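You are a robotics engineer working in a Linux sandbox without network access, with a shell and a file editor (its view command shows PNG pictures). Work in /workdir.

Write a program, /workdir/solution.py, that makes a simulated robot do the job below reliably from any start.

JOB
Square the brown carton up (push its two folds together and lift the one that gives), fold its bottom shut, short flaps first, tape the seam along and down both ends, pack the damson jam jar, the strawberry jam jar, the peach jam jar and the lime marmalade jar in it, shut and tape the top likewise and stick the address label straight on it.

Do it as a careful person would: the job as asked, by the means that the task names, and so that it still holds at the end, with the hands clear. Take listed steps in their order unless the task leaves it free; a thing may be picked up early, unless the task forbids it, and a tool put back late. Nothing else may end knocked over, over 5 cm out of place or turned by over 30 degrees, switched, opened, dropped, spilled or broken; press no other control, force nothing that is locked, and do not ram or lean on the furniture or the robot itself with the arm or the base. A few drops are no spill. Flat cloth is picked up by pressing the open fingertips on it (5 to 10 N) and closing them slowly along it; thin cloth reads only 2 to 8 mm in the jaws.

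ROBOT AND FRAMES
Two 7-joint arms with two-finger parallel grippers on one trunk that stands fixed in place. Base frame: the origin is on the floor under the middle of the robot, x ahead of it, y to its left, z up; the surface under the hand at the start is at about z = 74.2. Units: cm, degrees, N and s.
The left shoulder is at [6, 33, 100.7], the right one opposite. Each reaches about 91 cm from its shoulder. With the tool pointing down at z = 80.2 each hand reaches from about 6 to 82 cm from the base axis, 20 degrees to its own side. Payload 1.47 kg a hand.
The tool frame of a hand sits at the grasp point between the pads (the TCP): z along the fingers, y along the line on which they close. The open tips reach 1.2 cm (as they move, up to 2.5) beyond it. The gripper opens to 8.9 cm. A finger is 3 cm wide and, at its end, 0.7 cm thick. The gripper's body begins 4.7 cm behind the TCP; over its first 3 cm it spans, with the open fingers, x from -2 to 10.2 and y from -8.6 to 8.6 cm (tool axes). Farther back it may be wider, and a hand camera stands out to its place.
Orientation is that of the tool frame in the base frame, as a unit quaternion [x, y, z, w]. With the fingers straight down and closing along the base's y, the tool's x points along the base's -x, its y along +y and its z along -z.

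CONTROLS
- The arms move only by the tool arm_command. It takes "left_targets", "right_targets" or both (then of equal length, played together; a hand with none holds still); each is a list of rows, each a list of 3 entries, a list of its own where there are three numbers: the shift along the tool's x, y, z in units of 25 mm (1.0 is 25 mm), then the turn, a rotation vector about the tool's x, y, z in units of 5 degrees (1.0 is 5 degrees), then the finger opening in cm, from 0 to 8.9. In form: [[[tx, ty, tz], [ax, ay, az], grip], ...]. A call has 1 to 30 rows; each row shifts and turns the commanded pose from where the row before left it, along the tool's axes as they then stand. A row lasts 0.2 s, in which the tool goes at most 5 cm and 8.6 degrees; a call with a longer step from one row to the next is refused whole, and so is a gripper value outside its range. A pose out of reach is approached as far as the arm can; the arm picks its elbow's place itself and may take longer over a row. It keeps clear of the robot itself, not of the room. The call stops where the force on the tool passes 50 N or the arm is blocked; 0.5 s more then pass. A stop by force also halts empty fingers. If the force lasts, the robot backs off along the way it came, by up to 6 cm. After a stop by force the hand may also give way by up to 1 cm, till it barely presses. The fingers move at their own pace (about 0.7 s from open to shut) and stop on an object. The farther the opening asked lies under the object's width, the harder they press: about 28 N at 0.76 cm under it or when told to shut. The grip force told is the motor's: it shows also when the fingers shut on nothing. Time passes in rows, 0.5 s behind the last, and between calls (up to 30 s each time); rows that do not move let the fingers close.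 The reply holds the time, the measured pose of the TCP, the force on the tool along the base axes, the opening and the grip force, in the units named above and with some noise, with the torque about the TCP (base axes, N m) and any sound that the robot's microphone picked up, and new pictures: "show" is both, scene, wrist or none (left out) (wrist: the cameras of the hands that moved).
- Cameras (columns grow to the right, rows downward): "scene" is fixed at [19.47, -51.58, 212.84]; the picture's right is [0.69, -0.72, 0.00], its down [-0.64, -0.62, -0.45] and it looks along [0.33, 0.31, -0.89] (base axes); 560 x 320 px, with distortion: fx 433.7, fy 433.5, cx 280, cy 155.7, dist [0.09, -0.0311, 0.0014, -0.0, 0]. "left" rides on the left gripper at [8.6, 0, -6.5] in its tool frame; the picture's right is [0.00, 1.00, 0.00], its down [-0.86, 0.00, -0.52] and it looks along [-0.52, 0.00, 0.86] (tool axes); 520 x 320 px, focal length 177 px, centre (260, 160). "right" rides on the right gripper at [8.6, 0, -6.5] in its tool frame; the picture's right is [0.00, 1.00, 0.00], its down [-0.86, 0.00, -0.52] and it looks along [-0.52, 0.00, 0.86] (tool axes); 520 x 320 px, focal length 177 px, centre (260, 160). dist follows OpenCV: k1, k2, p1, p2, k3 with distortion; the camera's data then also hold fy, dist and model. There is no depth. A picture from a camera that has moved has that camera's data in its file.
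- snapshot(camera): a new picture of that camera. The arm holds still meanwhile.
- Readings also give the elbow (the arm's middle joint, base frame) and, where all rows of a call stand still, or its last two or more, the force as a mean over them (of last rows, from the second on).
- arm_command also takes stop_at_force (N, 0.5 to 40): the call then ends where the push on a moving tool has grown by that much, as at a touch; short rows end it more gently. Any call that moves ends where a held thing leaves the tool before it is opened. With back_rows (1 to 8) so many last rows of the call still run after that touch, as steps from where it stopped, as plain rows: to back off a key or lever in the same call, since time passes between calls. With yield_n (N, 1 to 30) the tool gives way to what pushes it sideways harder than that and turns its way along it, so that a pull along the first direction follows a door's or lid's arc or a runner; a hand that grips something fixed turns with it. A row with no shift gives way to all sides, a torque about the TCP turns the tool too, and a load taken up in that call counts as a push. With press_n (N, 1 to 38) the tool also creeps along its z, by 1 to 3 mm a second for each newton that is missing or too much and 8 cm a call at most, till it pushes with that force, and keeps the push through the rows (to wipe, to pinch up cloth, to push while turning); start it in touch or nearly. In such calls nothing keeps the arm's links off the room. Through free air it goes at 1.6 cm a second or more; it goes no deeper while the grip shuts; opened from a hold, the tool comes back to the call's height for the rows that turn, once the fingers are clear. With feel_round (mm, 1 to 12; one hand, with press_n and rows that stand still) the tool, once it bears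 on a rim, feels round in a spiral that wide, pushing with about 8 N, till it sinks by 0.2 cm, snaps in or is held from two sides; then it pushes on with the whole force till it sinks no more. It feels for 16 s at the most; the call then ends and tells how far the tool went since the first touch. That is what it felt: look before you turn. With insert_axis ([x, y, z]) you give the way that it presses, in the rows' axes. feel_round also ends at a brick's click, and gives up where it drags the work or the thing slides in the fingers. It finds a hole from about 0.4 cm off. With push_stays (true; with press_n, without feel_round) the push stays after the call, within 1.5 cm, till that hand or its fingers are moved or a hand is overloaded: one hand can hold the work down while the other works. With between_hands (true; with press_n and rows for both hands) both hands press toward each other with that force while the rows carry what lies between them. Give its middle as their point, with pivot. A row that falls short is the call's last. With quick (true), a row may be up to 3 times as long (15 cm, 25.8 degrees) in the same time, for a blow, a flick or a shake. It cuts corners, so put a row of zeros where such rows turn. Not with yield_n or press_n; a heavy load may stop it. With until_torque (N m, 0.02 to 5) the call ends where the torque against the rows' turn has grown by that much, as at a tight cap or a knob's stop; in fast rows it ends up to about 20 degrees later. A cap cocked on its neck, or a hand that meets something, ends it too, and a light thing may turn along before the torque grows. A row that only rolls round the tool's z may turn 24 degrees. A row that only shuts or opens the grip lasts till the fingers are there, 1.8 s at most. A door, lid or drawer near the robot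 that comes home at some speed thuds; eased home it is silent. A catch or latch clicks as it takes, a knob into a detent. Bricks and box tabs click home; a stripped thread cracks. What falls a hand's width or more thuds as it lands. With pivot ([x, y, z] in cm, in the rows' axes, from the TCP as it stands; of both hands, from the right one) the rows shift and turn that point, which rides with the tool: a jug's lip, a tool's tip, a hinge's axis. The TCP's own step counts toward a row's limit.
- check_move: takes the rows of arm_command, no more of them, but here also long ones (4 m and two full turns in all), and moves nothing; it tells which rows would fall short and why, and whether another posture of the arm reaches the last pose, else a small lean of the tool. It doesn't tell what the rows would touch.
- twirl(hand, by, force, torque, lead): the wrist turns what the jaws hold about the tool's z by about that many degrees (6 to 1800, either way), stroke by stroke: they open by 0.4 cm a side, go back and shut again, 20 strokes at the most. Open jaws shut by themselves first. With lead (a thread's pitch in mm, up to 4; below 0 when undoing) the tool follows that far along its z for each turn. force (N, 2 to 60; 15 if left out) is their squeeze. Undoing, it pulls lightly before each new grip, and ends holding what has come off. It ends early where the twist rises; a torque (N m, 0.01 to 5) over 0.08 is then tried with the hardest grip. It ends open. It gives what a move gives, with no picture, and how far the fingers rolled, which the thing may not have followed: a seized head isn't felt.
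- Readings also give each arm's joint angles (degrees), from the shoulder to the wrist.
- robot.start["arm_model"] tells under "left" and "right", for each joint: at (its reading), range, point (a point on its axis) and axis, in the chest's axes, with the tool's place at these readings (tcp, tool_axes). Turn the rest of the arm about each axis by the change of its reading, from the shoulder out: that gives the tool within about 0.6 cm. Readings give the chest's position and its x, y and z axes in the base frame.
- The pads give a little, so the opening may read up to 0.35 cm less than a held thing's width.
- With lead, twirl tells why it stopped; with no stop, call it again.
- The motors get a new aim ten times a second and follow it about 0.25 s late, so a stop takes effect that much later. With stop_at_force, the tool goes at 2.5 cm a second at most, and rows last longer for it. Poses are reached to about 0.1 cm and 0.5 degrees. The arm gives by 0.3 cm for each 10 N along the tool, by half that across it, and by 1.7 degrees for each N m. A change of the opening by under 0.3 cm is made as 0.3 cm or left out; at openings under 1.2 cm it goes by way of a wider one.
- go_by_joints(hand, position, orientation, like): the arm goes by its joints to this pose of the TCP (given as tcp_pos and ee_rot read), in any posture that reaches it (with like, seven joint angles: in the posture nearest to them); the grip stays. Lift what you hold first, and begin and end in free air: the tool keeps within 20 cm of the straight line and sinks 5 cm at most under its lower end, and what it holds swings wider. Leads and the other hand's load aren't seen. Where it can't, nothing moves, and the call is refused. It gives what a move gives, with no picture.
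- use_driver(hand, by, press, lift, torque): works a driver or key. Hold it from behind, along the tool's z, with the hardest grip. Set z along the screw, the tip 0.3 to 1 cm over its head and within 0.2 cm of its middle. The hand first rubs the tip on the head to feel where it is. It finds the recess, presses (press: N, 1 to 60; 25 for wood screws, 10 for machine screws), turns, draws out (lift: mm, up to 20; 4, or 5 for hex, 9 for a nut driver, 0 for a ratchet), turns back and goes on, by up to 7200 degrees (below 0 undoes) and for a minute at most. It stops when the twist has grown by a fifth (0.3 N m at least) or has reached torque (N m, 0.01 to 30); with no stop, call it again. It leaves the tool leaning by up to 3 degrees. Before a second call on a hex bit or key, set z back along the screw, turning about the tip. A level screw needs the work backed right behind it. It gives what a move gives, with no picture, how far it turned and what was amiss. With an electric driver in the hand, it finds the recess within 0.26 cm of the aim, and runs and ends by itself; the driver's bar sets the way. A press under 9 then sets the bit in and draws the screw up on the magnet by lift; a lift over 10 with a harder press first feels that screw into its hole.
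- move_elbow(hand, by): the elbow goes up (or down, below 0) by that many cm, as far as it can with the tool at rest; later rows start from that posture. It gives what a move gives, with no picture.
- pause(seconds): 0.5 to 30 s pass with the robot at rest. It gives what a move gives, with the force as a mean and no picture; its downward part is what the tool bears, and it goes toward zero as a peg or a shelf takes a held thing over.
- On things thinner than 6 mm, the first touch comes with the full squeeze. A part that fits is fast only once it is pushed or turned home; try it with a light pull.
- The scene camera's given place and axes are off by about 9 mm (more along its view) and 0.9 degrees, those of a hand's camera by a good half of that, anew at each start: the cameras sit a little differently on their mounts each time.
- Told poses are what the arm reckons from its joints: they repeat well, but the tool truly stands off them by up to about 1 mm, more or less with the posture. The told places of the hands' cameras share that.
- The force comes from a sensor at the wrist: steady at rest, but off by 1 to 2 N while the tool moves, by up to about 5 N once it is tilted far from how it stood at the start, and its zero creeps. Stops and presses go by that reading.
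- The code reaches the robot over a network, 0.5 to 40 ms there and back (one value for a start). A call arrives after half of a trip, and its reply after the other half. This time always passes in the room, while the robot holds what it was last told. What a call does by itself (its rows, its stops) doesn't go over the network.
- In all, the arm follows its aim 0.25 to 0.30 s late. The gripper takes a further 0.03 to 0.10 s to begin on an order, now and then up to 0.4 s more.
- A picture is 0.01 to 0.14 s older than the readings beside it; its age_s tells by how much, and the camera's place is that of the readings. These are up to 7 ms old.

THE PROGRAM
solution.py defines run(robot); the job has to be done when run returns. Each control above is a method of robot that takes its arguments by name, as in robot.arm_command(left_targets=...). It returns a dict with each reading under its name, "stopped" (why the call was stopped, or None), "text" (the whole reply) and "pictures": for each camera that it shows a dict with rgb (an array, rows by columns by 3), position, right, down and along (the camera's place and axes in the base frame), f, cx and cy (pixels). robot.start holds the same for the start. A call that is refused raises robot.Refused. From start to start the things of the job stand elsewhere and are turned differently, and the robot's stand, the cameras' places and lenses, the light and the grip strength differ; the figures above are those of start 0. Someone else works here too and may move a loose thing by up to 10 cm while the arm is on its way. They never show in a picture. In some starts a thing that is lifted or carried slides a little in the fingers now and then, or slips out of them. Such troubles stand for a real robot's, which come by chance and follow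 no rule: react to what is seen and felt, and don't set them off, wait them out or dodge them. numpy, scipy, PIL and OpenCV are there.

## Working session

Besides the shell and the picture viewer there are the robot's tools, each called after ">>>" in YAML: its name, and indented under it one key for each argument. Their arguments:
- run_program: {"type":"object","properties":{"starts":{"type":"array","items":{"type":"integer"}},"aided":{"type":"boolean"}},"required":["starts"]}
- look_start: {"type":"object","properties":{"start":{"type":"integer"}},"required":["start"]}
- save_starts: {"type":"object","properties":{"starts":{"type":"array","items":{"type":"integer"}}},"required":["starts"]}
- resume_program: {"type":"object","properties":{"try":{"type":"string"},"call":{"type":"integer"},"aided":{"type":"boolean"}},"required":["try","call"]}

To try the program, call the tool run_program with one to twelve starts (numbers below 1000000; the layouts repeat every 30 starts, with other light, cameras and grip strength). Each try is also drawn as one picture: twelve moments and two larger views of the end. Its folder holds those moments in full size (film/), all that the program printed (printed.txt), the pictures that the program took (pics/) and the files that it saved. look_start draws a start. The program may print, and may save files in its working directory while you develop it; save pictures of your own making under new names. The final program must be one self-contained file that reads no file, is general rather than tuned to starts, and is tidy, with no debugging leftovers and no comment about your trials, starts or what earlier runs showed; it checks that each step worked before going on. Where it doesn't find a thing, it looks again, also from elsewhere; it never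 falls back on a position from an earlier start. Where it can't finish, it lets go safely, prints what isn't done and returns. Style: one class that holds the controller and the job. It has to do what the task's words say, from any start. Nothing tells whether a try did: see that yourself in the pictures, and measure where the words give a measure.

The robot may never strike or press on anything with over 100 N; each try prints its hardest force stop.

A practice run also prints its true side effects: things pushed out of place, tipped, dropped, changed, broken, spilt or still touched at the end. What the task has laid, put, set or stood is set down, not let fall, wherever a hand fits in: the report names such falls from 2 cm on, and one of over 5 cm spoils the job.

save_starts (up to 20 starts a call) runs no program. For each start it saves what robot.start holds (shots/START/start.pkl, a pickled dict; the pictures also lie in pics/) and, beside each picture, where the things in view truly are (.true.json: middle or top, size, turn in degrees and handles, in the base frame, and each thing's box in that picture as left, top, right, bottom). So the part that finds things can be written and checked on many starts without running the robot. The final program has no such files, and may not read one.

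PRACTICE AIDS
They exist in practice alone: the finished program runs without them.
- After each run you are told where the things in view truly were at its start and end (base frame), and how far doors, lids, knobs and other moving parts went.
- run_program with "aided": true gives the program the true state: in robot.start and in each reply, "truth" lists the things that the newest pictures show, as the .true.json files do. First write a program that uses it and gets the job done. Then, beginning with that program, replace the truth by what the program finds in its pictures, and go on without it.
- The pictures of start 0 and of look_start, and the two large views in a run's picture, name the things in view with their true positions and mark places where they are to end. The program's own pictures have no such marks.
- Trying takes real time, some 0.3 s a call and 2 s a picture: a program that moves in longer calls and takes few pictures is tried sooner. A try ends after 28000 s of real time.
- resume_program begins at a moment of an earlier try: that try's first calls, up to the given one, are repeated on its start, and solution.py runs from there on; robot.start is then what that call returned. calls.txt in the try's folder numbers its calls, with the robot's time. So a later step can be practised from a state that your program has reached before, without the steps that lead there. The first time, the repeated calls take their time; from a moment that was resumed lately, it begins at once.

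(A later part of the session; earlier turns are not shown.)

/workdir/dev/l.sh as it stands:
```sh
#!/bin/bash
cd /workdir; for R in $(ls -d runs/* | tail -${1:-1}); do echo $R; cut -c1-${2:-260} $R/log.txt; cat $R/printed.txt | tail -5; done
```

```bash
cd /workdir; dev/l.sh 1 330
```

```text
runs/038_start0
mat [60.7,-7.5,74.2] [32.5,65.2,0.0]
8 found flat [60.0,-18.0,81.5] -90.0 off [0.0,0.0,0.0] 0.0 back=178.0 left=2.0
  !! 12 stopped in row 2 (right hand): the held thing left the tool; the commanded pose is now the measured one [] [[4, -23, 7, 114, 3, 88, 11], [10, 26, 14, 107, -8, 47, 28]]
12 dragged L[-42.0,-20.0,36.0] F[-0.0,-0.2,0.2] w8.9 [4,-23,7,114,3,88,11] R[-6.8,-3.1,5.9] F[0.3,-0.2,-0.5] w7.0 [10,26,14,107,-8,47,28]
16 found flat [57.6,-12.1,81.5] -92.0 off [0.6,-1.0,0.0] -2.0 back=178.0 left=2.0
  !! 17 stopped in row 12 (left hand): the force on the tool passed its limit at 50 N (the readings are from after the [] [[12, 54, 12, 64, 6, 82, 19], [0, 22, 2, 118, -5, 40, 9]]
21 floor L[-18.9,-0.0,2.9] F[0.0,-0.5,0.7] w0.0 [12,54,12,64,6,83,19] R[18.9,-0.0,-0.5] F[0.2,-0.3,0.4] w0.0 [1,25,2,118,-6,36,10]
25 lifted L[-9.8,-0.2,2.7] F[-2.3,0.2,4.2] w0.0 [21,65,13,44,6,89,27] R[11.0,0.1,3.6] F[16.4,-4.2,0.5] w0.0 [8,23,3,113,-7,45,19]
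      lw=2.0 ft=1.5 lt=-1.3 baw=178.0 fbo=0.1 bat=0.0 lbo=-0.2 babo=0.0 | bc[-14.0,-0.8,0.7] lw[-17.1,-1.0,1.0] baw[-0.2,-0.3,3.2] -89.0
27 eased L[-9.8,-0.2,2.7] F[-1.2,0.1,4.2] w0.0 [21,65,13,45,6,89,27] R[11.0,0.0,3.6] F[13.9,-3.8,0.0] w0.0 [8,23,4,113,-7,45,19]
28 arc L[-3.0,-0.3,2.5] F[0.0,-0.2,0.6] w0.0 [6,51,28,85,28,46,7] R[18.9,-0.0,12.4] F[0.7,0.0,0.2] w0.0 [-5,11,5,115,5,52,-1]
      baw=178.0 bat=0.1 babo=0.1 ft=0.5 lw=2.0 fbo=0.1 lt=-1.0 lbo=-0.2 | bc[-14.0,-0.9,-0.3] baw[-0.0,-0.4,0.5] lw[-17.0,-1.0,0.2] -90.0
31 over L[-16.9,-0.2,26.5] F[0.1,-0.5,0.5] w0.0 [-10,25,28,84,31,77,11] R[9.4,0.0,9.9] F[0.0,-0.1,-0.2] w0.0 [18,25,6,101,-29,68,40]
33 released L[-16.9,-0.2,26.5] F[0.2,-0.5,0.5] w0.0 [-10,25,28,84,31,77,11] R[16.7,-0.2,25.3] F[0.6,0.0,-0.2] w0.0 [3,6,5,99,-9,75,13]
      lw=2.0 lt=-1.0 lbo=-0.2 ft=0.5 fbo=0.1 baw=178.0 babo=0.1 bat=0.1 | bc[-14.0,-0.9,-0.3] lw[-17.0,-1.0,0.2] baw[-0.0,-0.4,0.5] -90.0
   (from inside)
38 found lying [57.2,1.9,81.5] -90.0 off [0.1,20.6,0.0] 2.0 left=2.0 back=178.0
41 clamped L[-8.7,0.5,1.4] F[1.8,-1.5,13.6] w0.0 [-20,24,28,136,127,53,-155] R[8.7,0.5,1.3] F[0.4,1.2,-0.2] w0.0 [38,25,-25,137,139,68,-143]
42 turned L[-2.3,1.0,4.0] F[0.6,-0.3,0.8] w0.0 [5,41,25,86,47,55,4] R[1.8,1.1,3.7] F[0.2,0.2,0.7] w0.0 [20,33,-29,94,62,90,-18]
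44 down L[-8.7,1.3,-0.9] F[0.2,-0.3,0.7] w0.0 [0,41,23,91,46,57,0] R[8.6,1.2,-0.9] F[0.3,0.2,0.9] w0.0 [13,39,-29,92,60,93,-26]
      lw=2.0 ft=0.5 lt=-1.0 baw=178.0 fbo=0.1 bat=0.1 lbo=-0.2 babo=0.1 | bc[-14.9,0.1,-11.4] lw[-17.9,0.1,-10.8] baw[-0.9,0.2,-10.5] -90.0
   (from inside)
53 found on flaps [53.2,1.9,81.5] -90.0 off [-3.8,14.9,0.0] 0.0 back=178.0 left=2.0
55 pinched L[-22.1,-13.2,23.7] F[-0.3,0.0,0.2] w0.0 [5,-23,6,114,2,88,11] R[-0.1,-7.2,7.6] F[0.5,-0.0,0.3] w0.0 [15,13,28,102,-7,65,136]
   (from inside)
62 found on flaps [53.2,1.9,81.5] -90.0 off [-5.8,13.4,0.0] -46.1 back=178.0 left=2.0
63 short ready L[-13.5,0.1,9.0] F[0.1,-0.1,0.3] w0.0 [14,4,-12,118,46,63,-111] R[13.4,0.0,9.0] F[0.5,-0.5,1.1] w0.0 [0,10,27,104,-4,66,117]
64 short over L[-5.9,-0.1,4.0] F[0.1,-0.1,0.4] w0.0 [19,9,-6,120,52,52,-110] R[5.6,-0.1,3.0] F[0.6,-0.0,0.1] w0.0 [8,21,27,101,-11,60,129]
67 short released L[-14.4,5.9,17.0] F[0.3,-0.0,0.4] w0.0 [11,11,-11,97,43,76,-103] R[6.5,-0.0,15.7] F[0.3,-0.4,0.2] w0.0 [8,15,27,87,-7,78,125]
      baw=178.0 babo=0.1 fbo=0.1 lbo=-0.2 lw=2.0 bat=0.1 lt=-1.0 ft=0.5 | baw[14.0,4.0,-10.5] lw[-3.0,3.9,-10.8] -90.0
71 shorts held L[-13.3,7.3,13.0] F[0.2,-0.1,0.6] w4.0 [4,19,-10,101,64,80,-120] R[0.0,-2.4,4.2] F[0.4,-0.0,0.2] w7.6 [-13,40,67,95,-39,71,-117]
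73 pinched L[-7.0,7.1,9.5] F[0.3,-0.3,0.8] w0.0 [10,21,-9,104,69,73,-121] R[0.0,-2.4,4.2] F[0.4,-0.1,0.1] w7.6 [-13,40,67,95,-39,71,-117]
74 far flap L[-6.9,3.0,7.4] F[0.4,0.3,0.5] w0.0 [-71,73,82,143,-12,-6,-131] R[0.0,-2.4,4.2] F[0.2,-0.0,0.1] w7.6 [-13,40,67,95,-39,71,-117]
      lbo=-0.2 fbo=0.1 lw=2.0 babo=0.1 lt=-1.0 baw=178.0 ft=0.5 bat=0.1 | lw[-3.0,3.9,-10.8] baw[14.0,4.0,-10.5] -90.0
77 near ready L[-7.0,3.1,7.4] F[0.3,0.2,0.6] w0.0 [-71,73,82,143,-12,-6,-131] R[-2.0,-10.7,9.2] F[0.2,0.4,-0.1] w0.0 [-44,10,100,122,-40,51,-101]
78 near flap L[-7.0,3.0,7.4] F[0.5,0.2,0.7] w0.0 [-71,73,82,143,-12,-6,-131] R[-2.1,-2.4,6.6] F[0.4,0.4,0.1] w0.0 [-14,22,66,112,-51,51,-101]
79 near held L[-7.0,3.0,7.4] F[0.5,0.2,0.4] w0.0 [-71,73,82,143,-12,-6,-131] R[4.4,-2.2,5.3] F[0.3,0.2,-0.3] w0.0 [-33,12,74,124,-45,40,-109]
83 over L[-5.0,-0.0,10.7] F[0.2,-0.0,0.5] w8.9 [-63,40,86,123,11,38,-82] R[4.4,-2.2,5.3] F[0.2,0.4,0.1] w0.0 [-33,12,74,124,-45,40,-109]
84 hold L[-5.0,0.1,5.8] F[0.3,-0.0,0.5] w3.6 [-61,43,82,125,10,34,-85] R[4.4,-2.2,5.3] F[0.3,0.4,0.2] w0.0 [-33,12,74,124,-45,40,-109]
87 shut L[-5.0,0.1,4.5] F[0.3,-0.1,0.5] w3.6 [-60,44,80,126,9,32,-86] R[4.5,-12.2,17.3] F[0.2,0.1,0.1] w0.0 [-71,28,131,124,-46,68,-102]
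      lw=2.0 lbo=-0.2 fbo=0.1 lt=-1.0 ft=0.5 baw=178.0 babo=0.1 bat=0.1 | lw[-3.0,3.9,-10.8] baw[14.0,4.0,-10.5] -90.0
gun [63.4,-48.3,76.9] 4.7 5.0
96 gun gripped L[-5.1,0.0,4.4] F[0.3,-0.0,0.4] w3.6 [-60,44,80,126,9,32,-86] R[52.3,6.3,-11.3] F[0.1,-0.6,2.6] w2.2 [-14,33,-3,106,3,40,-25]
   sag 1.8 roller [18.24  3.31  0.62]
98 gun level L[-5.1,0.1,4.4] F[0.2,0.1,0.5] w3.6 [-60,44,80,126,9,32,-86] R[52.4,8.9,17.0] F[-0.1,1.9,-4.6] w2.2 [-25,-2,-1,141,146,53,-67] roller[70.6,7.1,8.7]
  !! 99  ["right hand out of reach, approached as far as the arm can: row 9 (row 9: the arm would meet the robot's body; short by 1.2 cm and 1.0 degrees)"] [[-60, 44, 80, 126, 9, 32, -86], [-36, -71, 67, 143, 176, 2, 7]]
  !! 100  ["right hand out of reach, approached as far as the arm can: row 23 (row 23: the arm would meet the robot's body; short by 0.2 cm and 6.0 degrees)"] [[-60, 44, 80, 126, 9, 32, -86], [-48, -89, 83, 142, 152, 12, -128]]
104 on far wall L[-5.1,0.1,4.4] F[0.2,0.1,0.7] w3.6 [-60,44,80,126,9,32,-86] R[14.5,-0.4,20.7] F[0.5,1.5,-4.8] w2.2 [-48,-87,84,140,152,9,-130] roller[0.1,-1.8,27.5]
  !! 105  ["right hand out of reach, approached as far as the arm can: row 6 (row 6: the arm would meet the robot's body; short by 0.1 cm and 3.0 degrees)"] [[-60, 44, 80, 126, 9, 32, -86], [-49, -81, 81, 138, 163, 7, -161]]
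107 on top L[-5.1,0.1,4.4] F[0.2,-0.0,0.6] w3.6 [-60,44,80,126,9,32,-86] R[14.5,-0.1,19.5] F[0.1,1.8,-4.5] w2.2 [-49,-85,84,139,160,8,-153] roller[-2.4,-1.6,22.2]
  !! 108 stopped in row 2 (right hand): the arm was blocked (arm near the robot's body); the commanded pose is now the  [] [[-60, 44, 80, 126, 9, 32, -86], [-49, -85, 84, 139, 159, 8, -152]]
108 half way L[-5.1,0.1,4.4] F[0.2,-0.1,0.7] w3.6 [-60,44,80,126,9,32,-86] R[14.5,-0.1,19.4] F[0.2,1.6,-4.8] w2.2 [-49,-85,84,139,159,8,-152] roller[-2.3,-1.7,22.4]
  !! 109  ['left hand out of reach, approached as far as the arm can: row 15 (row 15: the arm is stretched; short by 0.4 cm and 4.0 degrees)'] [[-7, 73, 59, 26, -6, 104, -97], [-49, -85, 84, 139, 159, 8, -152]]
  !! 110 stopped in row 5 (right hand): the arm was blocked (arm near the robot's body); the commanded pose is now the  ["right hand out of reach, approached as far as the arm can: row 4 (row 4: the arm would meet the robot's body; short by 0.7 cm and 4.0 degrees)"] [[-8, 72, 59, 28, -6, 103, -97], [-49, -80, 83, 134, 171, 4, -1
110 near edge L[-6.1,12.1,8.4] F[0.1,-0.3,1.0] w0.0 [-8,72,59,28,-6,103,-97] R[12.5,0.1,19.4] F[0.4,1.8,-4.6] w2.2 [-49,-80,83,134,171,4,-157] roller[-2.4,-1.3,25.5]
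113 anchored L[1.6,0.5,5.0] F[0.2,-0.5,1.2] w0.0 [-20,64,64,71,-1,86,-102] R[12.5,0.1,19.4] F[0.5,1.9,-4.5] w2.2 [-49,-80,83,134,171,4,-157] roller[-2.4,-1.3,25.5]
  !! 114 stopped in row 2 (right hand): the arm was blocked (arm near the robot's body); the commanded pose is now the  [] [[-20, 64, 64, 70, -1, 86, -102], [-49, -80, 83, 134, 171, 4, -156]]
114 over edge L[1.5,0.5,5.0] F[0.1,-0.5,1.1] w0.0 [-20,64,64,70,-1,86,-102] R[12.5,0.1,19.4] F[0.2,1.7,-4.4] w2.2 [-49,-80,83,134,171,4,-156] roller[-2.4,-1.3,25.5]
118 on near wall L[1.5,0.5,5.0] F[0.1,-0.6,1.2] w0.0 [-20,64,64,70,-1,86,-102] R[14.2,0.1,19.3] F[0.4,1.5,-5.1] w2.2 [-49,-82,83,138,166,7,-150] roller[-0.6,-1.3,25.5]
  !! 119 stopped in row 2 (right hand): the arm was blocked (arm near the robot's body); the commanded pose is now the  [] [[-20, 64, 64, 70, -1, 86, -102], [-49, -82, 83, 138, 166, 7, -148]]
119 down near wall L[1.5,0.5,5.0] F[0.1,-0.4,1.2] w0.0 [-20,64,64,70,-1,86,-102] R[14.2,0.1,19.3] F[0.3,1.7,-4.7] w2.2 [-49,-82,83,138,166,7,-148] roller[-0.5,-1.3,25.7]
  !! 120 stopped in row 3 (right hand): the arm was blocked (arm near the robot's body); the commanded pose is now the  [] [[-20, 64, 64, 70, -1, 86, -102], [-49, -82, 83, 138, 166, 7, -147]]
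120 cut 50 L[1.5,0.5,5.0] F[0.1,-0.5,1.1] w0.0 [-20,64,64,70,-1,86,-102] R[14.2,0.1,19.2] F[0.0,1.8,-4.4] w2.2 [-49,-82,83,138,166,7,-147] roller[-0.2,-1.3,25.9]
124 cut 46 L[1.5,0.5,5.0] F[0.1,-0.5,1.2] w0.0 [-20,64,64,70,-1,86,-102] R[14.6,0.4,18.6] F[0.6,2.0,-4.3] w2.2 [-49,-79,82,138,176,8,-138] roller[5.6,-0.9,29.9]
  !! 125  ["right hand out of reach, approached as far as the arm can: row 1 (row 1: the arm would meet the robot's body; short by 0.5 cm and 2.0 degrees)"] [[-20, 64, 64, 70, -1, 86, -102], [-49, -79, 82, 138, 176, 8, -138]]
125 cut 43 L[1.6,0.5,5.0] F[0.2,-0.5,1.2] w0.0 [-20,64,64,70,-1,86,-102] R[14.6,0.4,18.6] F[0.6,2.1,-4.3] w2.2 [-49,-79,82,138,176,8,-138] roller[5.6,-0.9,29.9]
129 cut 40 L[1.6,0.5,5.0] F[0.2,-0.4,1.3] w0.0 [-20,64,64,70,-1,86,-102] R[14.6,0.4,18.6] F[0.5,1.8,-4.3] w2.2 [-49,-79,82,138,176,8,-138] roller[5.6,-0.9,29.9]
  !! 130  ["right hand out of reach, approached as far as the arm can: row 1 (row 1: the arm would meet the robot's body; short by 0.5 cm and 2.0 degrees)"] [[-20, 64, 64, 70, -1, 86, -102], [-49, -79, 82, 138, 176, 8, -138]]
130 cut 37 L[1.5,0.5,5.0] F[0.3,-0.5,1.2] w0.0 [-20,64,64,70,-1,86,-102] R[14.6,0.4,18.6] F[0.5,2.0,-4.3] w2.2 [-49,-79,82,138,176,8,-138] roller[5.6,-0.9,29.9]
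  !! 131  ["right hand out of reach, approached as far as the arm can: row 1 (row 1: the arm would meet the robot's body; short by 0.2 cm and 8.0 degrees)"] [[-20, 64, 64, 70, -1, 86, -102], [-49, -79, 82, 138, 176, 8, -138]]
131 cut L[1.5,0.5,5.0] F[0.3,-0.4,1.4] w0.0 [-20,64,64,70,-1,86,-102] R[14.6,0.4,18.6] F[0.6,1.9,-4.4] w2.2 [-49,-79,82,138,176,8,-138] roller[5.6,-0.9,29.9]
      lw=2.0 lbo=-0.2 fbo=0.1 lt=-1.0 ft=0.5 baw=178.0 babo=0.1 bat=0.1 rt=0.1 | lw[-3.0,3.9,-10.8] baw[14.0,4.0,-10.5] -90.0
  !! 133  ['left hand out of reach, approached as far as the arm can: row 4 (row 4: the arm is stretched; short by 1.0 cm and 0.0 degrees)'] [[0, 72, 61, 23, -3, 114, -100], [-49, -79, 82, 138, 176, 8, -138]]
  !! 134  ["right hand out of reach, approached as far as the arm can: row 1 (row 1: the arm would meet the robot's body; short by 0.3 cm and 8.0 degrees)"] [[-1, 72, 61, 23, -3, 114, -100], [-49, -79, 82, 138, 176, 8, -138]]
  !! 135  ["right hand out of reach, approached as far as the arm can: row 1 (row 1: the arm would meet the robot's body; short by 2.4 cm and 8.0 degrees)"] [[-1, 72, 61, 23, -3, 114, -100], [-49, -79, 82, 138, 176, 8, -138]]
138 gun down L[-1.5,5.5,12.7] F[0.3,-0.4,1.3] w0.0 [-1,72,61,23,-3,114,-100] R[52.1,6.3,-11.2] F[-1.0,0.0,0.2] w2.2 [-146,-57,116,102,60,60,-58] roller[54.0,24.8,-14.1]
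   (from inside)
145 found on flaps [53.2,1.9,81.5] -90.0 off [0.0,0.0,0.0] 0.0 left=2.0 back=178.0
```

```bash
cd /workdir; ls dev dev/old; wc -l dev/p*.py dev/truth.py
```

```text
dev:
b.sh
core.py
dbg.py
flap.py
gun.py
kin.py
l.sh
m.sh
mont.py
old
p0_head.py
p1_motion.py
p3_box.py
p4_tape.py
p6_run.py
truth.py
vis.py
x1.py

dev/old:
e1.py
e10.py
e11.py
e12.py
e13.py
e14.py
e15.py
e16.py
e17.py
e18.py
e19.py
e2.py
e20.py
e21.py
e22.py
e3.py
e4.py
e5.py
e6.py
e7.py
e8.py
e9.py
lib0.py
off.py
  107 dev/p0_head.py
  108 dev/p1_motion.py
  254 dev/p3_box.py
   72 dev/p4_tape.py
    9 dev/p6_run.py
   70 dev/truth.py
  620 total
```

```bash
cd /workdir; cat dev/p0_head.py dev/p1_motion.py
```

```text
"""Square up a flat carton, tape its bottom, pack four jars, tape its top and stick the label on.

Units are cm, degrees and N in the robot's base frame. A pose is (TCP position, tool axes, finger opening).
The carton's frame: u runs along its length from its left end to its right end, v across it away from the
robot; s, t and h are distances along u, v and upward from the middle of its walls.
"""
import cv2
import numpy as np
from scipy.spatial.transform import Rotation

X, Y, Z = np.eye(3)
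HANDS = ('left', 'right')
SIDE = {'left': 1, 'right': -1}

# The robot.
SHOULDER = {'left': np.array([6, 33, 100.7]), 'right': np.array([6, -33, 100.7])}
CAMERA_PLACE = np.array([8.6, 0, -6.5])
CAMERA_AXES = np.array([[0, 1, 0], [-0.856, 0, -0.517], [-0.517, 0, 0.856]]).T
DOWN = np.diag([1.0, -1.0, -1.0])  # fingers down, camera on the far side
REST = {'left': np.array([40.0, 24, 112]), 'right': np.array([46.0, -36, 114])}
REST_JOINTS = {'left': [0, -10, 0, 110, 0, 80, 10], 'right': [0, -5, 0, 110, 0, 80, 0]}

# The carton. Heights are from the middle of its walls.
HALF_LENGTH, HALF_WIDTH, FLAP, CARD = 10.0, 7.0, 7.0, 0.38
SHORT_HINGE, LONG_HINGE, LID = 4.2, 4.58, 4.96
FLAT_HALF_LENGTH = 17.2
MAT_TOP = 74.2
MIDDLE_HEIGHT = {'flat': 0.55, 'lying': 7.38, 'on flaps': 11.58, 'upright': 4.96}

# The tape gun, from the middle of its outline: along it toward the roller, and across it toward the roll.
GUN_GRIP, GUN_ROLLER, GUN_ROLL = np.array([-4.0, -1.74, 0]), np.array([14.1, -5.0, 0]), np.array([4.1, 0.95, 0])
GUN_HEIGHT, ROLLER_RADIUS = 76.9, 1.2

JARS = ('damson jam jar', 'strawberry jam jar', 'peach jam jar', 'lime marmalade jar')
JAR_RADIUS, JAR_HEIGHT, TABLE_TOP = 2.5, 6.2, 74.0
LABEL_HALF_SIZE, LABEL_HEIGHT = np.array([5.7, 4.6]), 81.5


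def sin(degrees):
    return np.sin(np.radians(degrees))


def cos(degrees):
    return np.cos(np.radians(degrees))


def unit(vector):
    return np.asarray(vector, float) / np.linalg.norm(vector)


def heading(degrees):
    return np.array([cos(degrees), sin(degrees), 0.0])


def bearing(vector):
    return np.degrees(np.arctan2(vector[1], vector[0]))


def turned(axis, degrees):
    return cv2.Rodrigues(unit(axis) * np.radians(degrees))[0]


def turn_vector(matrix):
    return np.degrees(cv2.Rodrigues(matrix)[0].ravel())


def tool_axes(fingers, camera):
    """Tool axes with the fingers along one direction and the camera's side toward another."""
    z = unit(fingers)
    x = unit(camera - z * (camera @ z))
    return np.column_stack([x, np.cross(z, x), z])


def leaning(toward, tilt, camera):
    """Tool axes with the fingers down and the wrist leaning toward a level direction."""
    return tool_axes(-sin(tilt) * unit(toward) - cos(tilt) * Z, camera)


def finger_reach(opening):
    """How far the fingertips stand beyond the TCP."""
    return 1.2 + 1.3 * np.sqrt(max(0.0, 1 - (opening / 8.9) ** 2.2))


def by_tips(tips, axes, opening=0.0):
    return tips - finger_reach(opening) * axes[:, 2], axes, opening


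def moved(pose, shift):
    return (pose[0] + shift, *pose[1:])


def swing_and_twist(hand, axes):
    """Tool axes as a swing of the fingers from straight down and a twist about them, within the wrist's range."""
    across = np.cross(-Z, axes[:, 2])
    size = np.linalg.norm(across)
    swing = across / size * np.arctan2(size, -axes[2, 2]) if size > 1e-9 else np.zeros(3)
    rest = DOWN @ cv2.Rodrigues(swing)[0].T @ axes
    twist = bearing(rest[:, 0])
    return swing, twist + 360 * SIDE[hand] * (twist * SIDE[hand] < -172)


def reach_left_over(hand, pose):
    """How much farther the arm could stretch at this pose."""
    arm = pose[0] - 24.7 * pose[1][:, 2] - SHOULDER[hand]
    along = unit(arm) @ pose[1][:, 2]
    return np.sqrt(64.9 ** 2 - (7.6 * along) ** 2) + 7.6 * np.sqrt(1 - along ** 2) - np.linalg.norm(arm)


class CartonPacker:
    def __init__(self, robot):
        self.robot = robot
        self.reading = dict(robot.start)
        self.aim = {hand: (*self.pose(hand), 0.0 if self.reading[hand + '_finger_force'] > 10
                           else min(8.9, self.opening(hand))) for hand in HANDS}
        self.mat = self.gun_home = self.roller = self.gun_axes = None
        self.middle, self.u, self.v = np.zeros(3), -Y, X

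    # ---------------------------------------------------------------- readings and motion

    def call(self, control, **arguments):
        reply = getattr(self.robot, control)(**arguments)
        self.reading.update(reply)
        return reply

    def pose(self, hand):
        return (np.array(self.reading[hand + '_tcp_pos'], float),
                Rotation.from_quat(self.reading[hand + '_ee_rot']).as_matrix())

    def opening(self, hand):
        return self.reading[hand + '_gripper_width']

    def force(self, hand):
        return np.array(self.reading[hand + '_contact_force'], float)

    def tips(self, hand):
        position, axes = self.pose(hand)
        return position + finger_reach(min(8.9, self.opening(hand))) * axes[:, 2]

    def path(self, ways, step, turn, rows, on):
        """The poses, row by row, that take each hand through its waypoints."""
        paths = {hand: [self.aim[hand] if on else (*self.pose(hand), self.aim[hand][2])] for hand in ways}
        for index in range(max(map(len, ways.values()))):
            legs, count = {}, rows
            for hand, way in ways.items():
                start, given = paths[hand][-1], (*way[min(index, len(way) - 1)], None, None)
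                end = [old if new is None else new for old, new in zip(start, given)]
                (swing0, twist0), (swing1, twist1) = (swing_and_twist(hand, pose[1]) for pose in (start, end))
                degrees = np.degrees(np.linalg.norm(swing1 - swing0)) + abs(twist1 - twist0)
                if degrees < 40:
                    degrees = 1.05 * np.linalg.norm(turn_vector(start[1].T @ end[1]))
                count = max(count, int(np.ceil(max(np.linalg.norm(end[0] - start[0]) / step, degrees / turn))))
                legs[hand] = np.r_[start[0], swing0, twist0], np.r_[end[0], swing1, twist1], end[2]
            for hand, (first, last, opening) in legs.items():
                for row in np.linspace(first, last, count + 1)[1:]:
                    paths[hand].append((row[:3], cv2.Rodrigues(row[3:6])[0] @ DOWN @ turned(Z, row[6]), opening))
        return paths

    @staticmethod
    def rows_of(path):
        return [[(axes.T @ (end - start) / 2.5).tolist(), (turn_vector(axes.T @ end_axes) / 5).tolist(), float(opening)]
                for (start, axes, _), (end, end_axes, opening) in zip(path, path[1:])]

    def move(self, left=None, right=None, step=4.5, turn=8.4, rows=1, hold=0, on=False, **options):
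        """Take the hands through poses; a part left out or None stays. Tells whether they got there.

        The way starts from the measured pose, or with `on` from the last aim, which keeps a push as it is.
        """
        ways = {hand: way if isinstance(way, list) else [way]
                for hand, way in zip(HANDS, (left, right)) if way is not None}
        paths = {hand: path + path[-1:] * hold for hand, path in self.path(ways, step, turn, rows, on).items()}
        for first in range(0, len(next(iter(paths.values()))) - 1, 30):
            parts = {hand: path[first:first + 31] for hand, path in paths.items()}
            reply = self.call('arm_command', **{hand + '_targets': self.rows_of(part) for hand, part in parts.items()},
                              **options)
            cut_short = bool(reply['stopped']) or 'out of reach' in reply['text']
            for hand, part in parts.items():
                self.aim[hand] = (*self.pose(hand), part[-1][2]) if cut_short or 'press_n' in options else part[-1]
            if cut_short:
                return False
        return True

    def shift(self, hand, by, **options):
        start = self.aim[hand] if options.get('on') else self.pose(hand)
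        return self.move(**{hand: (start[0] + by,)}, **options)

    def grip(self, hand, opening):
        self.move(**{hand: (None, None, opening)}, on=True)
        return self.opening(hand)

    def bear(self, hand, direction, force, free, travel=2.0):
        """Feel along a direction till the hand pushes that much harder than with the reading `free`."""
        for _ in range(12):
            missing = force + (self.force(hand) - free) @ direction
            if abs(missing) < max(0.8, 0.1 * force):
                return True
            step = np.clip(missing / 12, -0.5, 0.7)
            travel -= step
            if travel < 0:
                break
            self.shift(hand, step * direction, step=0.5, hold=2, on=True)
        return False

    def rest(self, hand):
        """Bring an empty hand to its resting place, with the elbow up."""
        self.call('go_by_joints', hand=hand, position=REST[hand].tolist(), like=REST_JOINTS[hand],
                  orientation=Rotation.from_matrix(DOWN).as_quat().tolist())
        self.aim[hand] = (*self.pose(hand), self.aim[hand][2])

    def need(self, condition, trouble):
        if not condition:
            raise RuntimeError(trouble)

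    def mark(self, tag):
        pass
```

```bash
cd /workdir; cat dev/p3_box.py
```

```text
    # ---------------------------------------------------------------- places

    def at(self, s, t, h):
        return self.middle + s * self.u + t * self.v + h * Z

    def set_carton(self, place, u, state):
        self.middle = np.array([place[0], place[1], MAT_TOP + MIDDLE_HEIGHT[state]])
        self.u, self.v = u, np.cross(Z, u)

    def turning_place(self):
        """Where both hands reach the carton's ends all through a turn."""
        return np.array([np.clip(57, self.mat[0] - 7, self.mat[0] + 1), min(self.mat[1] + 7, -13), 0])

    def working_place(self):
        """Place and direction of the carton that suit the left hand's hold and the right hand's pass with the gun."""
        x = np.clip(59, self.mat[0] - 6.5, self.mat[0] + 3)
        place = np.array([x, max(self.mat[1] - 4, x - 94.5), 0])
        return place, heading(bearing(place - SHOULDER['right']) - 66)

    # ---------------------------------------------------------------- squaring up and turning

    def lay_out(self):
        """Slide the flat carton, under two fingertips, to where both hands can get at its folds."""
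        goal = np.array([np.clip(57, self.mat[0] - 7, self.mat[0] - 1), self.mat[1] - 3.7, self.middle[2]])
        for _ in range(4):
            if np.linalg.norm(self.middle - goal) < 1.3 and abs(bearing(self.v)) < 3:
                return
            touch = by_tips(self.at(0, 0, 0), leaning(X, 0, self.v), 7)
            self.move(right=[moved(touch, 12 * Z), moved(touch, 2 * Z)])
            self.move(right=moved(touch, -Z), stop_at_force=4)
            self.move(right=(np.r_[goal[:2], self.pose('right')[0][2]], DOWN), step=1, turn=3, press_n=6)
            self.shift('right', 6 * Z)
            self.mark('dragged')
            self.set_carton(goal, -Y, 'flat')
            self.find_carton('flat')
        self.need(np.linalg.norm(self.middle - goal) < 3, 'the flat carton would not slide into place')

    def square_up(self):
        """Push the folds together, lift the right one, and fold the walls over till they stay square."""
        u, v = self.u, self.v

        def left_axes(tilt):
            return turned(u, -np.interp(tilt, [8, 40], [25, 15])) @ leaning(-u, tilt, v)

        def squeeze(force, rows, lift=0.0):
            self.move(left=(None,), right=(self.pose('right')[0] + lift * Z,), rows=rows, press_n=force,
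                      between_hands=True)

        start = {hand: by_tips(self.at(-SIDE[hand] * (FLAT_HALF_LENGTH + 1.7), 0, 0.9), axes)
                 for hand, axes in (('left', left_axes(8)), ('right', leaning(-u, 3, v)))}
        self.move(**{hand: [moved(pose, 14 * Z), pose] for hand, pose in start.items()})
        for hand in HANDS:
            self.shift(hand, -3 * Z, stop_at_force=3)
            self.shift(hand, 0.1 * Z)
        self.mark('floor')
        squeeze(12, 8)
        squeeze(12, 4, lift=1)
        squeeze(22, 5)
        squeeze(22, 8, lift=3)
        self.mark('lifted')
        squeeze(7, 8)
        self.mark('eased')
        stop = self.tips('left')
        hinge = stop + (2 * HALF_LENGTH + 0.9) * u
        hinge[2] = MAT_TOP + CARD
        first = np.degrees(np.arcsin((self.tips('right')[2] + 0.75 - hinge[2]) / (2 * HALF_WIDTH)))

        def slide(angle):
            return u * np.interp(angle, [25, 70], [0, 7])

        def on_fold(angle, off=0.0):
            axes = leaning(u, np.interp(angle, [20, 60, 85, 135], [-3, 10, 5, -30]), v)
            fold = hinge + slide(angle) + (2 * HALF_WIDTH + off) * (cos(angle) * u + sin(angle) * Z)
            return by_tips(fold + 0.95 * axes[:, 1] + np.interp(angle, [20, 50], [0.75, 1.4]) * axes[:, 2], axes)

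        angles = np.linspace(first, 86, 13)[1:]
        self.move(left=[by_tips(stop + slide(a), left_axes(np.interp(a, [35, 85], [8, 40]))) for a in angles],
                  right=[on_fold(a) for a in angles])
        self.mark('arc')
        self.move(left=[(self.pose('left')[0] - 3 * u + 14 * Z,), (self.pose('left')[0] - 14 * u + 24 * Z,)])
        self.move(right=[on_fold(a) for a in np.linspace(90, 131, 11)], on=True)
        self.mark('over')
        self.call('pause', seconds=8)
        way = [on_fold(*step) for step in ((126, 0.6), (122, 1), (118, 1.4), (114, 1.8), (110, 2.4), (106, 3.2))]
        self.move(right=way + [moved(way[-1], 3 * u + 10 * Z)], on=True)
        self.mark('released')
        self.set_carton(hinge + slide(90) - (HALF_LENGTH + 1.5) * u, u, 'lying')
        self.find_carton('lying')

    def turn_carton(self, hold, state, carry):
        """Take the carton between the hands and turn it a quarter, its near side going up.

        `hold` is the (t, h) of the points on its ends, and `carry` how high they are carried.
        """
        def clamp(point, u, roll, gap):
            v = np.cross(Z, u)
            out, poses = cos(roll) * Z + sin(roll) * v, {}
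            for hand in HANDS:
                axes = tool_axes(SIDE[hand] * cos(40) * u - sin(40) * out, cos(roll) * v - sin(roll) * Z)
                pad = 0.7 * axes[:, 1] * np.sign(axes[:, 1] @ out)
                poses[hand] = by_tips(point - SIDE[hand] * gap * u - pad, axes)
            return poses

        def both(poses, **options):
            return self.move(**{hand: [pose[hand] for pose in poses] for hand in HANDS}, **options)

        point, u, half = self.at(0, *hold), self.u, HALF_LENGTH + CARD
        both([clamp(point + 14 * Z, u, -70, half + 4), clamp(point, u, -70, half + 2.5)])
        both([clamp(point, u, -70, half + 0.3)], step=0.6)
        self.move(left=(None,), right=(None,), rows=8, press_n=10, between_hands=True)
        self.mark('clamped')
        slack = [self.pose(hand)[0] - pose[0] for hand, pose in clamp(point, u, -70, half).items()]
        point, half = point + (slack[0] + slack[1]) / 2, half + (slack[1] - slack[0]) @ u / 2
        self.set_carton(self.turning_place(), -Y, state)
        end = self.at(0, hold[1], -hold[0])
        way = [clamp(np.r_[(point + (end - point) * f)[:2], MAT_TOP + carry], unit(u + (self.u - u) * f), 90 * f - 70, half)
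               for f in np.linspace(0, 1, 13)]
        both(way, step=2, press_n=10, between_hands=True)
        self.mark('turned')
        both([clamp(end + 0.3 * Z, self.u, 20, half)], step=2, press_n=10, between_hands=True)
        both([clamp(end - 0.4 * Z, self.u, 20, half)], step=0.3)
        self.mark('down')
        both([clamp(end, self.u, 20, half + 3)], step=0.8)
        both([clamp(end + 16 * Z - 5 * X, self.u, 0, half + 4)])
        for hand in HANDS:
            self.rest(hand)

    def swivel(self, state):
        """Drag the open carton by its near long flap to the working place."""
        place, u = self.working_place()
        start, first = self.middle, self.u

        def on_flap(f, lift, opening):
            along = unit(first + (u - first) * f)
            middle = np.r_[(start + (place - start) * f)[:2], start[2]]
            tips = middle - (HALF_WIDTH + CARD / 2) * np.cross(Z, along) + (7.6 + lift) * Z
            return by_tips(tips, leaning(X, 0, along))[:2] + (opening,)

        self.move(right=[on_flap(0, 9, 4), on_flap(0, 0, 4)])
        self.grip('right', 0)
        self.mark('pinched')
        self.move(right=[on_flap(f, 0, 0) for f in np.linspace(0, 1, 9)], step=1.5, turn=5)
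        self.grip('right', 4)
        self.shift('right', 9 * Z)
        self.set_carton(place, u, state)
        self.find_carton(state)

    # ---------------------------------------------------------------- flaps

    @staticmethod
    def against_flap(hinge, out, axes, angle, radius):
        """Shut fingers on a flap that stands `angle` from upright, to fold it away from the side `out`."""
        along, face = cos(angle) * Z - sin(angle) * out, cos(angle) * out + sin(angle) * Z
        flat = np.degrees(np.arctan2(-axes[2, 2], -axes[:, 2] @ out))
        radius = min(5.6, radius + 1.5 * (1 - cos(angle - flat)) * np.sign(flat - angle))
        return by_tips(hinge + radius * along + face * (CARD + 1.5 * abs(face @ axes[:, 0]) + 0.7 * abs(face @ axes[:, 1])),
                       axes)

    def pinching_flap(self, side, angle, opening, back=0.0):
        """The left hand on the left end of the far (1) or near (-1) long flap."""
        out = side * self.v
        along, face = cos(angle) * Z - sin(angle) * out, cos(angle) * out + sin(angle) * Z
        axes = tool_axes(sin(60) * self.u - cos(60) * along, along)
        tips = self.at(-7, side * HALF_WIDTH, LONG_HINGE) + CARD / 2 * face + 4.9 * along
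        return by_tips(tips - back * axes[:, 2], axes)[:2] + (opening,)

    def fold_short_flaps(self, over):
        """Fold both short flaps in at once, and so far that they stay low when let go."""
        u = self.u
        axes = {'left': leaning(-u, 40, u), 'right': leaning(u, 0, u)}

        def way(hand, angles):
            hinge = self.at(-SIDE[hand] * HALF_LENGTH, 0, SHORT_HINGE)
            return [self.against_flap(hinge, -SIDE[hand] * u, axes[hand], angle, 4.6) for angle in angles]

        self.move(**{hand: [moved(way(hand, [-18])[0], 10 * Z)] + way(hand, [-18]) for hand in HANDS})
        self.mark('short ready')
        self.move(**{hand: way(hand, np.linspace(0, over, 9)) for hand in HANDS}, step=1.2)
        self.mark('short over')
        self.call('pause', seconds=20)
        self.move(**{hand: way(hand, over - np.arange(15, 61, 15)) for hand in HANDS}, step=1.5, on=True)
        self.move(left=(self.pose('left')[0] + 10 * Z - 8 * u + 6 * self.v,), right=(self.pose('right')[0] + 8 * Z,))
        self.mark('short released')

    def fold_long_flaps(self, splay):
        """Fold the long flaps over the short ones; the left hand ends holding all four down."""
        u, v = self.u, self.v

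        def on_short_flaps(height, opening):
            return by_tips(self.at(0, -2.4, LONG_HINGE + height), leaning(u, 0, -v), opening)

        def on_near_flap(s, angle):
            return self.against_flap(self.at(s, -HALF_WIDTH, LONG_HINGE), -v, leaning(-v, 25, -v), angle, 4.9)

        def on_long_flaps(angle):
            axes = leaning(-u, 50, Z)
            t, h = HALF_WIDTH - 5.2 * sin(angle) + CARD * cos(angle), LONG_HINGE + 5.2 * cos(angle) + CARD * sin(angle)
            return by_tips(self.at(-6, 0, h) + 1.5 * axes[:, 0], axes, min(8.9, 2 * t))

        ready = self.pinching_flap(1, -splay, 4, back=7)
        self.move(left=[moved(ready, 5 * Z), ready], right=[on_short_flaps(10, 8.9), on_short_flaps(4.5, 8.9)])
        self.move(right=[on_short_flaps(3, 8.9), on_short_flaps(1.5, 8.2), on_short_flaps(-0.4, 7.6)], step=1)
        self.mark('shorts held')
        self.move(left=self.pinching_flap(1, -splay, 4), step=2)
        self.grip('left', 0)
        self.mark('pinched')
        self.move(left=[self.pinching_flap(1, angle, 0) for angle in np.linspace(-splay, 56, 9)[1:]], turn=5)
        self.mark('far flap')
        self.move(right=on_short_flaps(2, 7.6), step=1)
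        ready = on_near_flap(-2, -20 - splay)
        self.move(right=[on_short_flaps(10, 7.6), moved(ready, 8 * Z), ready])
        self.mark('near ready')
        self.move(right=[on_near_flap(-2, angle) for angle in np.arange(75, -splay - 1, -15)[::-1]], step=1.2)
        self.mark('near flap')
        self.move(right=[on_near_flap(-2, angle) for angle in (60, 45, 25)]
                  + [on_near_flap(4.5, angle) for angle in (25, 45, 60, 75, 90, 96)], step=1.5, on=True)
        self.mark('near held')
        self.move(left=[self.pinching_flap(1, angle, 0) for angle in (48, 40, 30)], turn=5, on=True)
        self.grip('left', 2.5)
        self.move(left=self.pinching_flap(1, 30, 2.5, back=6), step=2)
        self.move(left=[moved(on_long_flaps(20), 4 * Z), on_long_flaps(20)])
        free = self.force('left')
        self.mark('over')
        self.move(left=[on_long_flaps(angle) for angle in (30, 45, 60, 75, 90, 93)], step=0.6, hold=2)
        self.mark('hold')
        self.shift('right', 12 * Z - 10 * v)
        self.bear('left', -Z, 18, free)
        self.mark('shut')

    def splay_long_flaps(self):
        """Bend the long flaps outward to make room for the gripper."""
        def on_far_flap(angle):
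            hinge = self.at(1, HALF_WIDTH + CARD, LONG_HINGE)
            return self.against_flap(hinge, -self.v, leaning(-self.v, 25, self.v), angle, 4.9)

        ready = self.pinching_flap(-1, 0, 4, back=7)
        self.move(left=[moved(ready, 5 * Z), ready], right=[moved(on_far_flap(-18), 9 * Z), on_far_flap(-18)])
        self.move(left=self.pinching_flap(-1, 0, 4), step=2)
        self.grip('left', 0)
        self.mark('splay pinched')
        angles = np.linspace(0, 75, 7)
        self.move(left=[self.pinching_flap(-1, -a, 0) for a in angles], right=[on_far_flap(a) for a in angles],
                  step=1.2, turn=5)
        self.mark('splayed')
        self.call('pause', seconds=3)
        angles = (60, 45, 30)
        self.move(left=[self.pinching_flap(-1, -a, 0) for a in angles], right=[on_far_flap(a - 5) for a in angles],
                  step=1.5, turn=5, on=True)
        self.grip('left', 3)
        self.move(left=[self.pinching_flap(-1, -30, 3, back=7), moved(self.pinching_flap(-1, -30, 3, back=7), 12 * Z)],
                  right=(self.pose('right')[0] + 10 * Z - 2 * self.v,))
        self.rest('left')
        self.find_carton('upright', splay=30)
```

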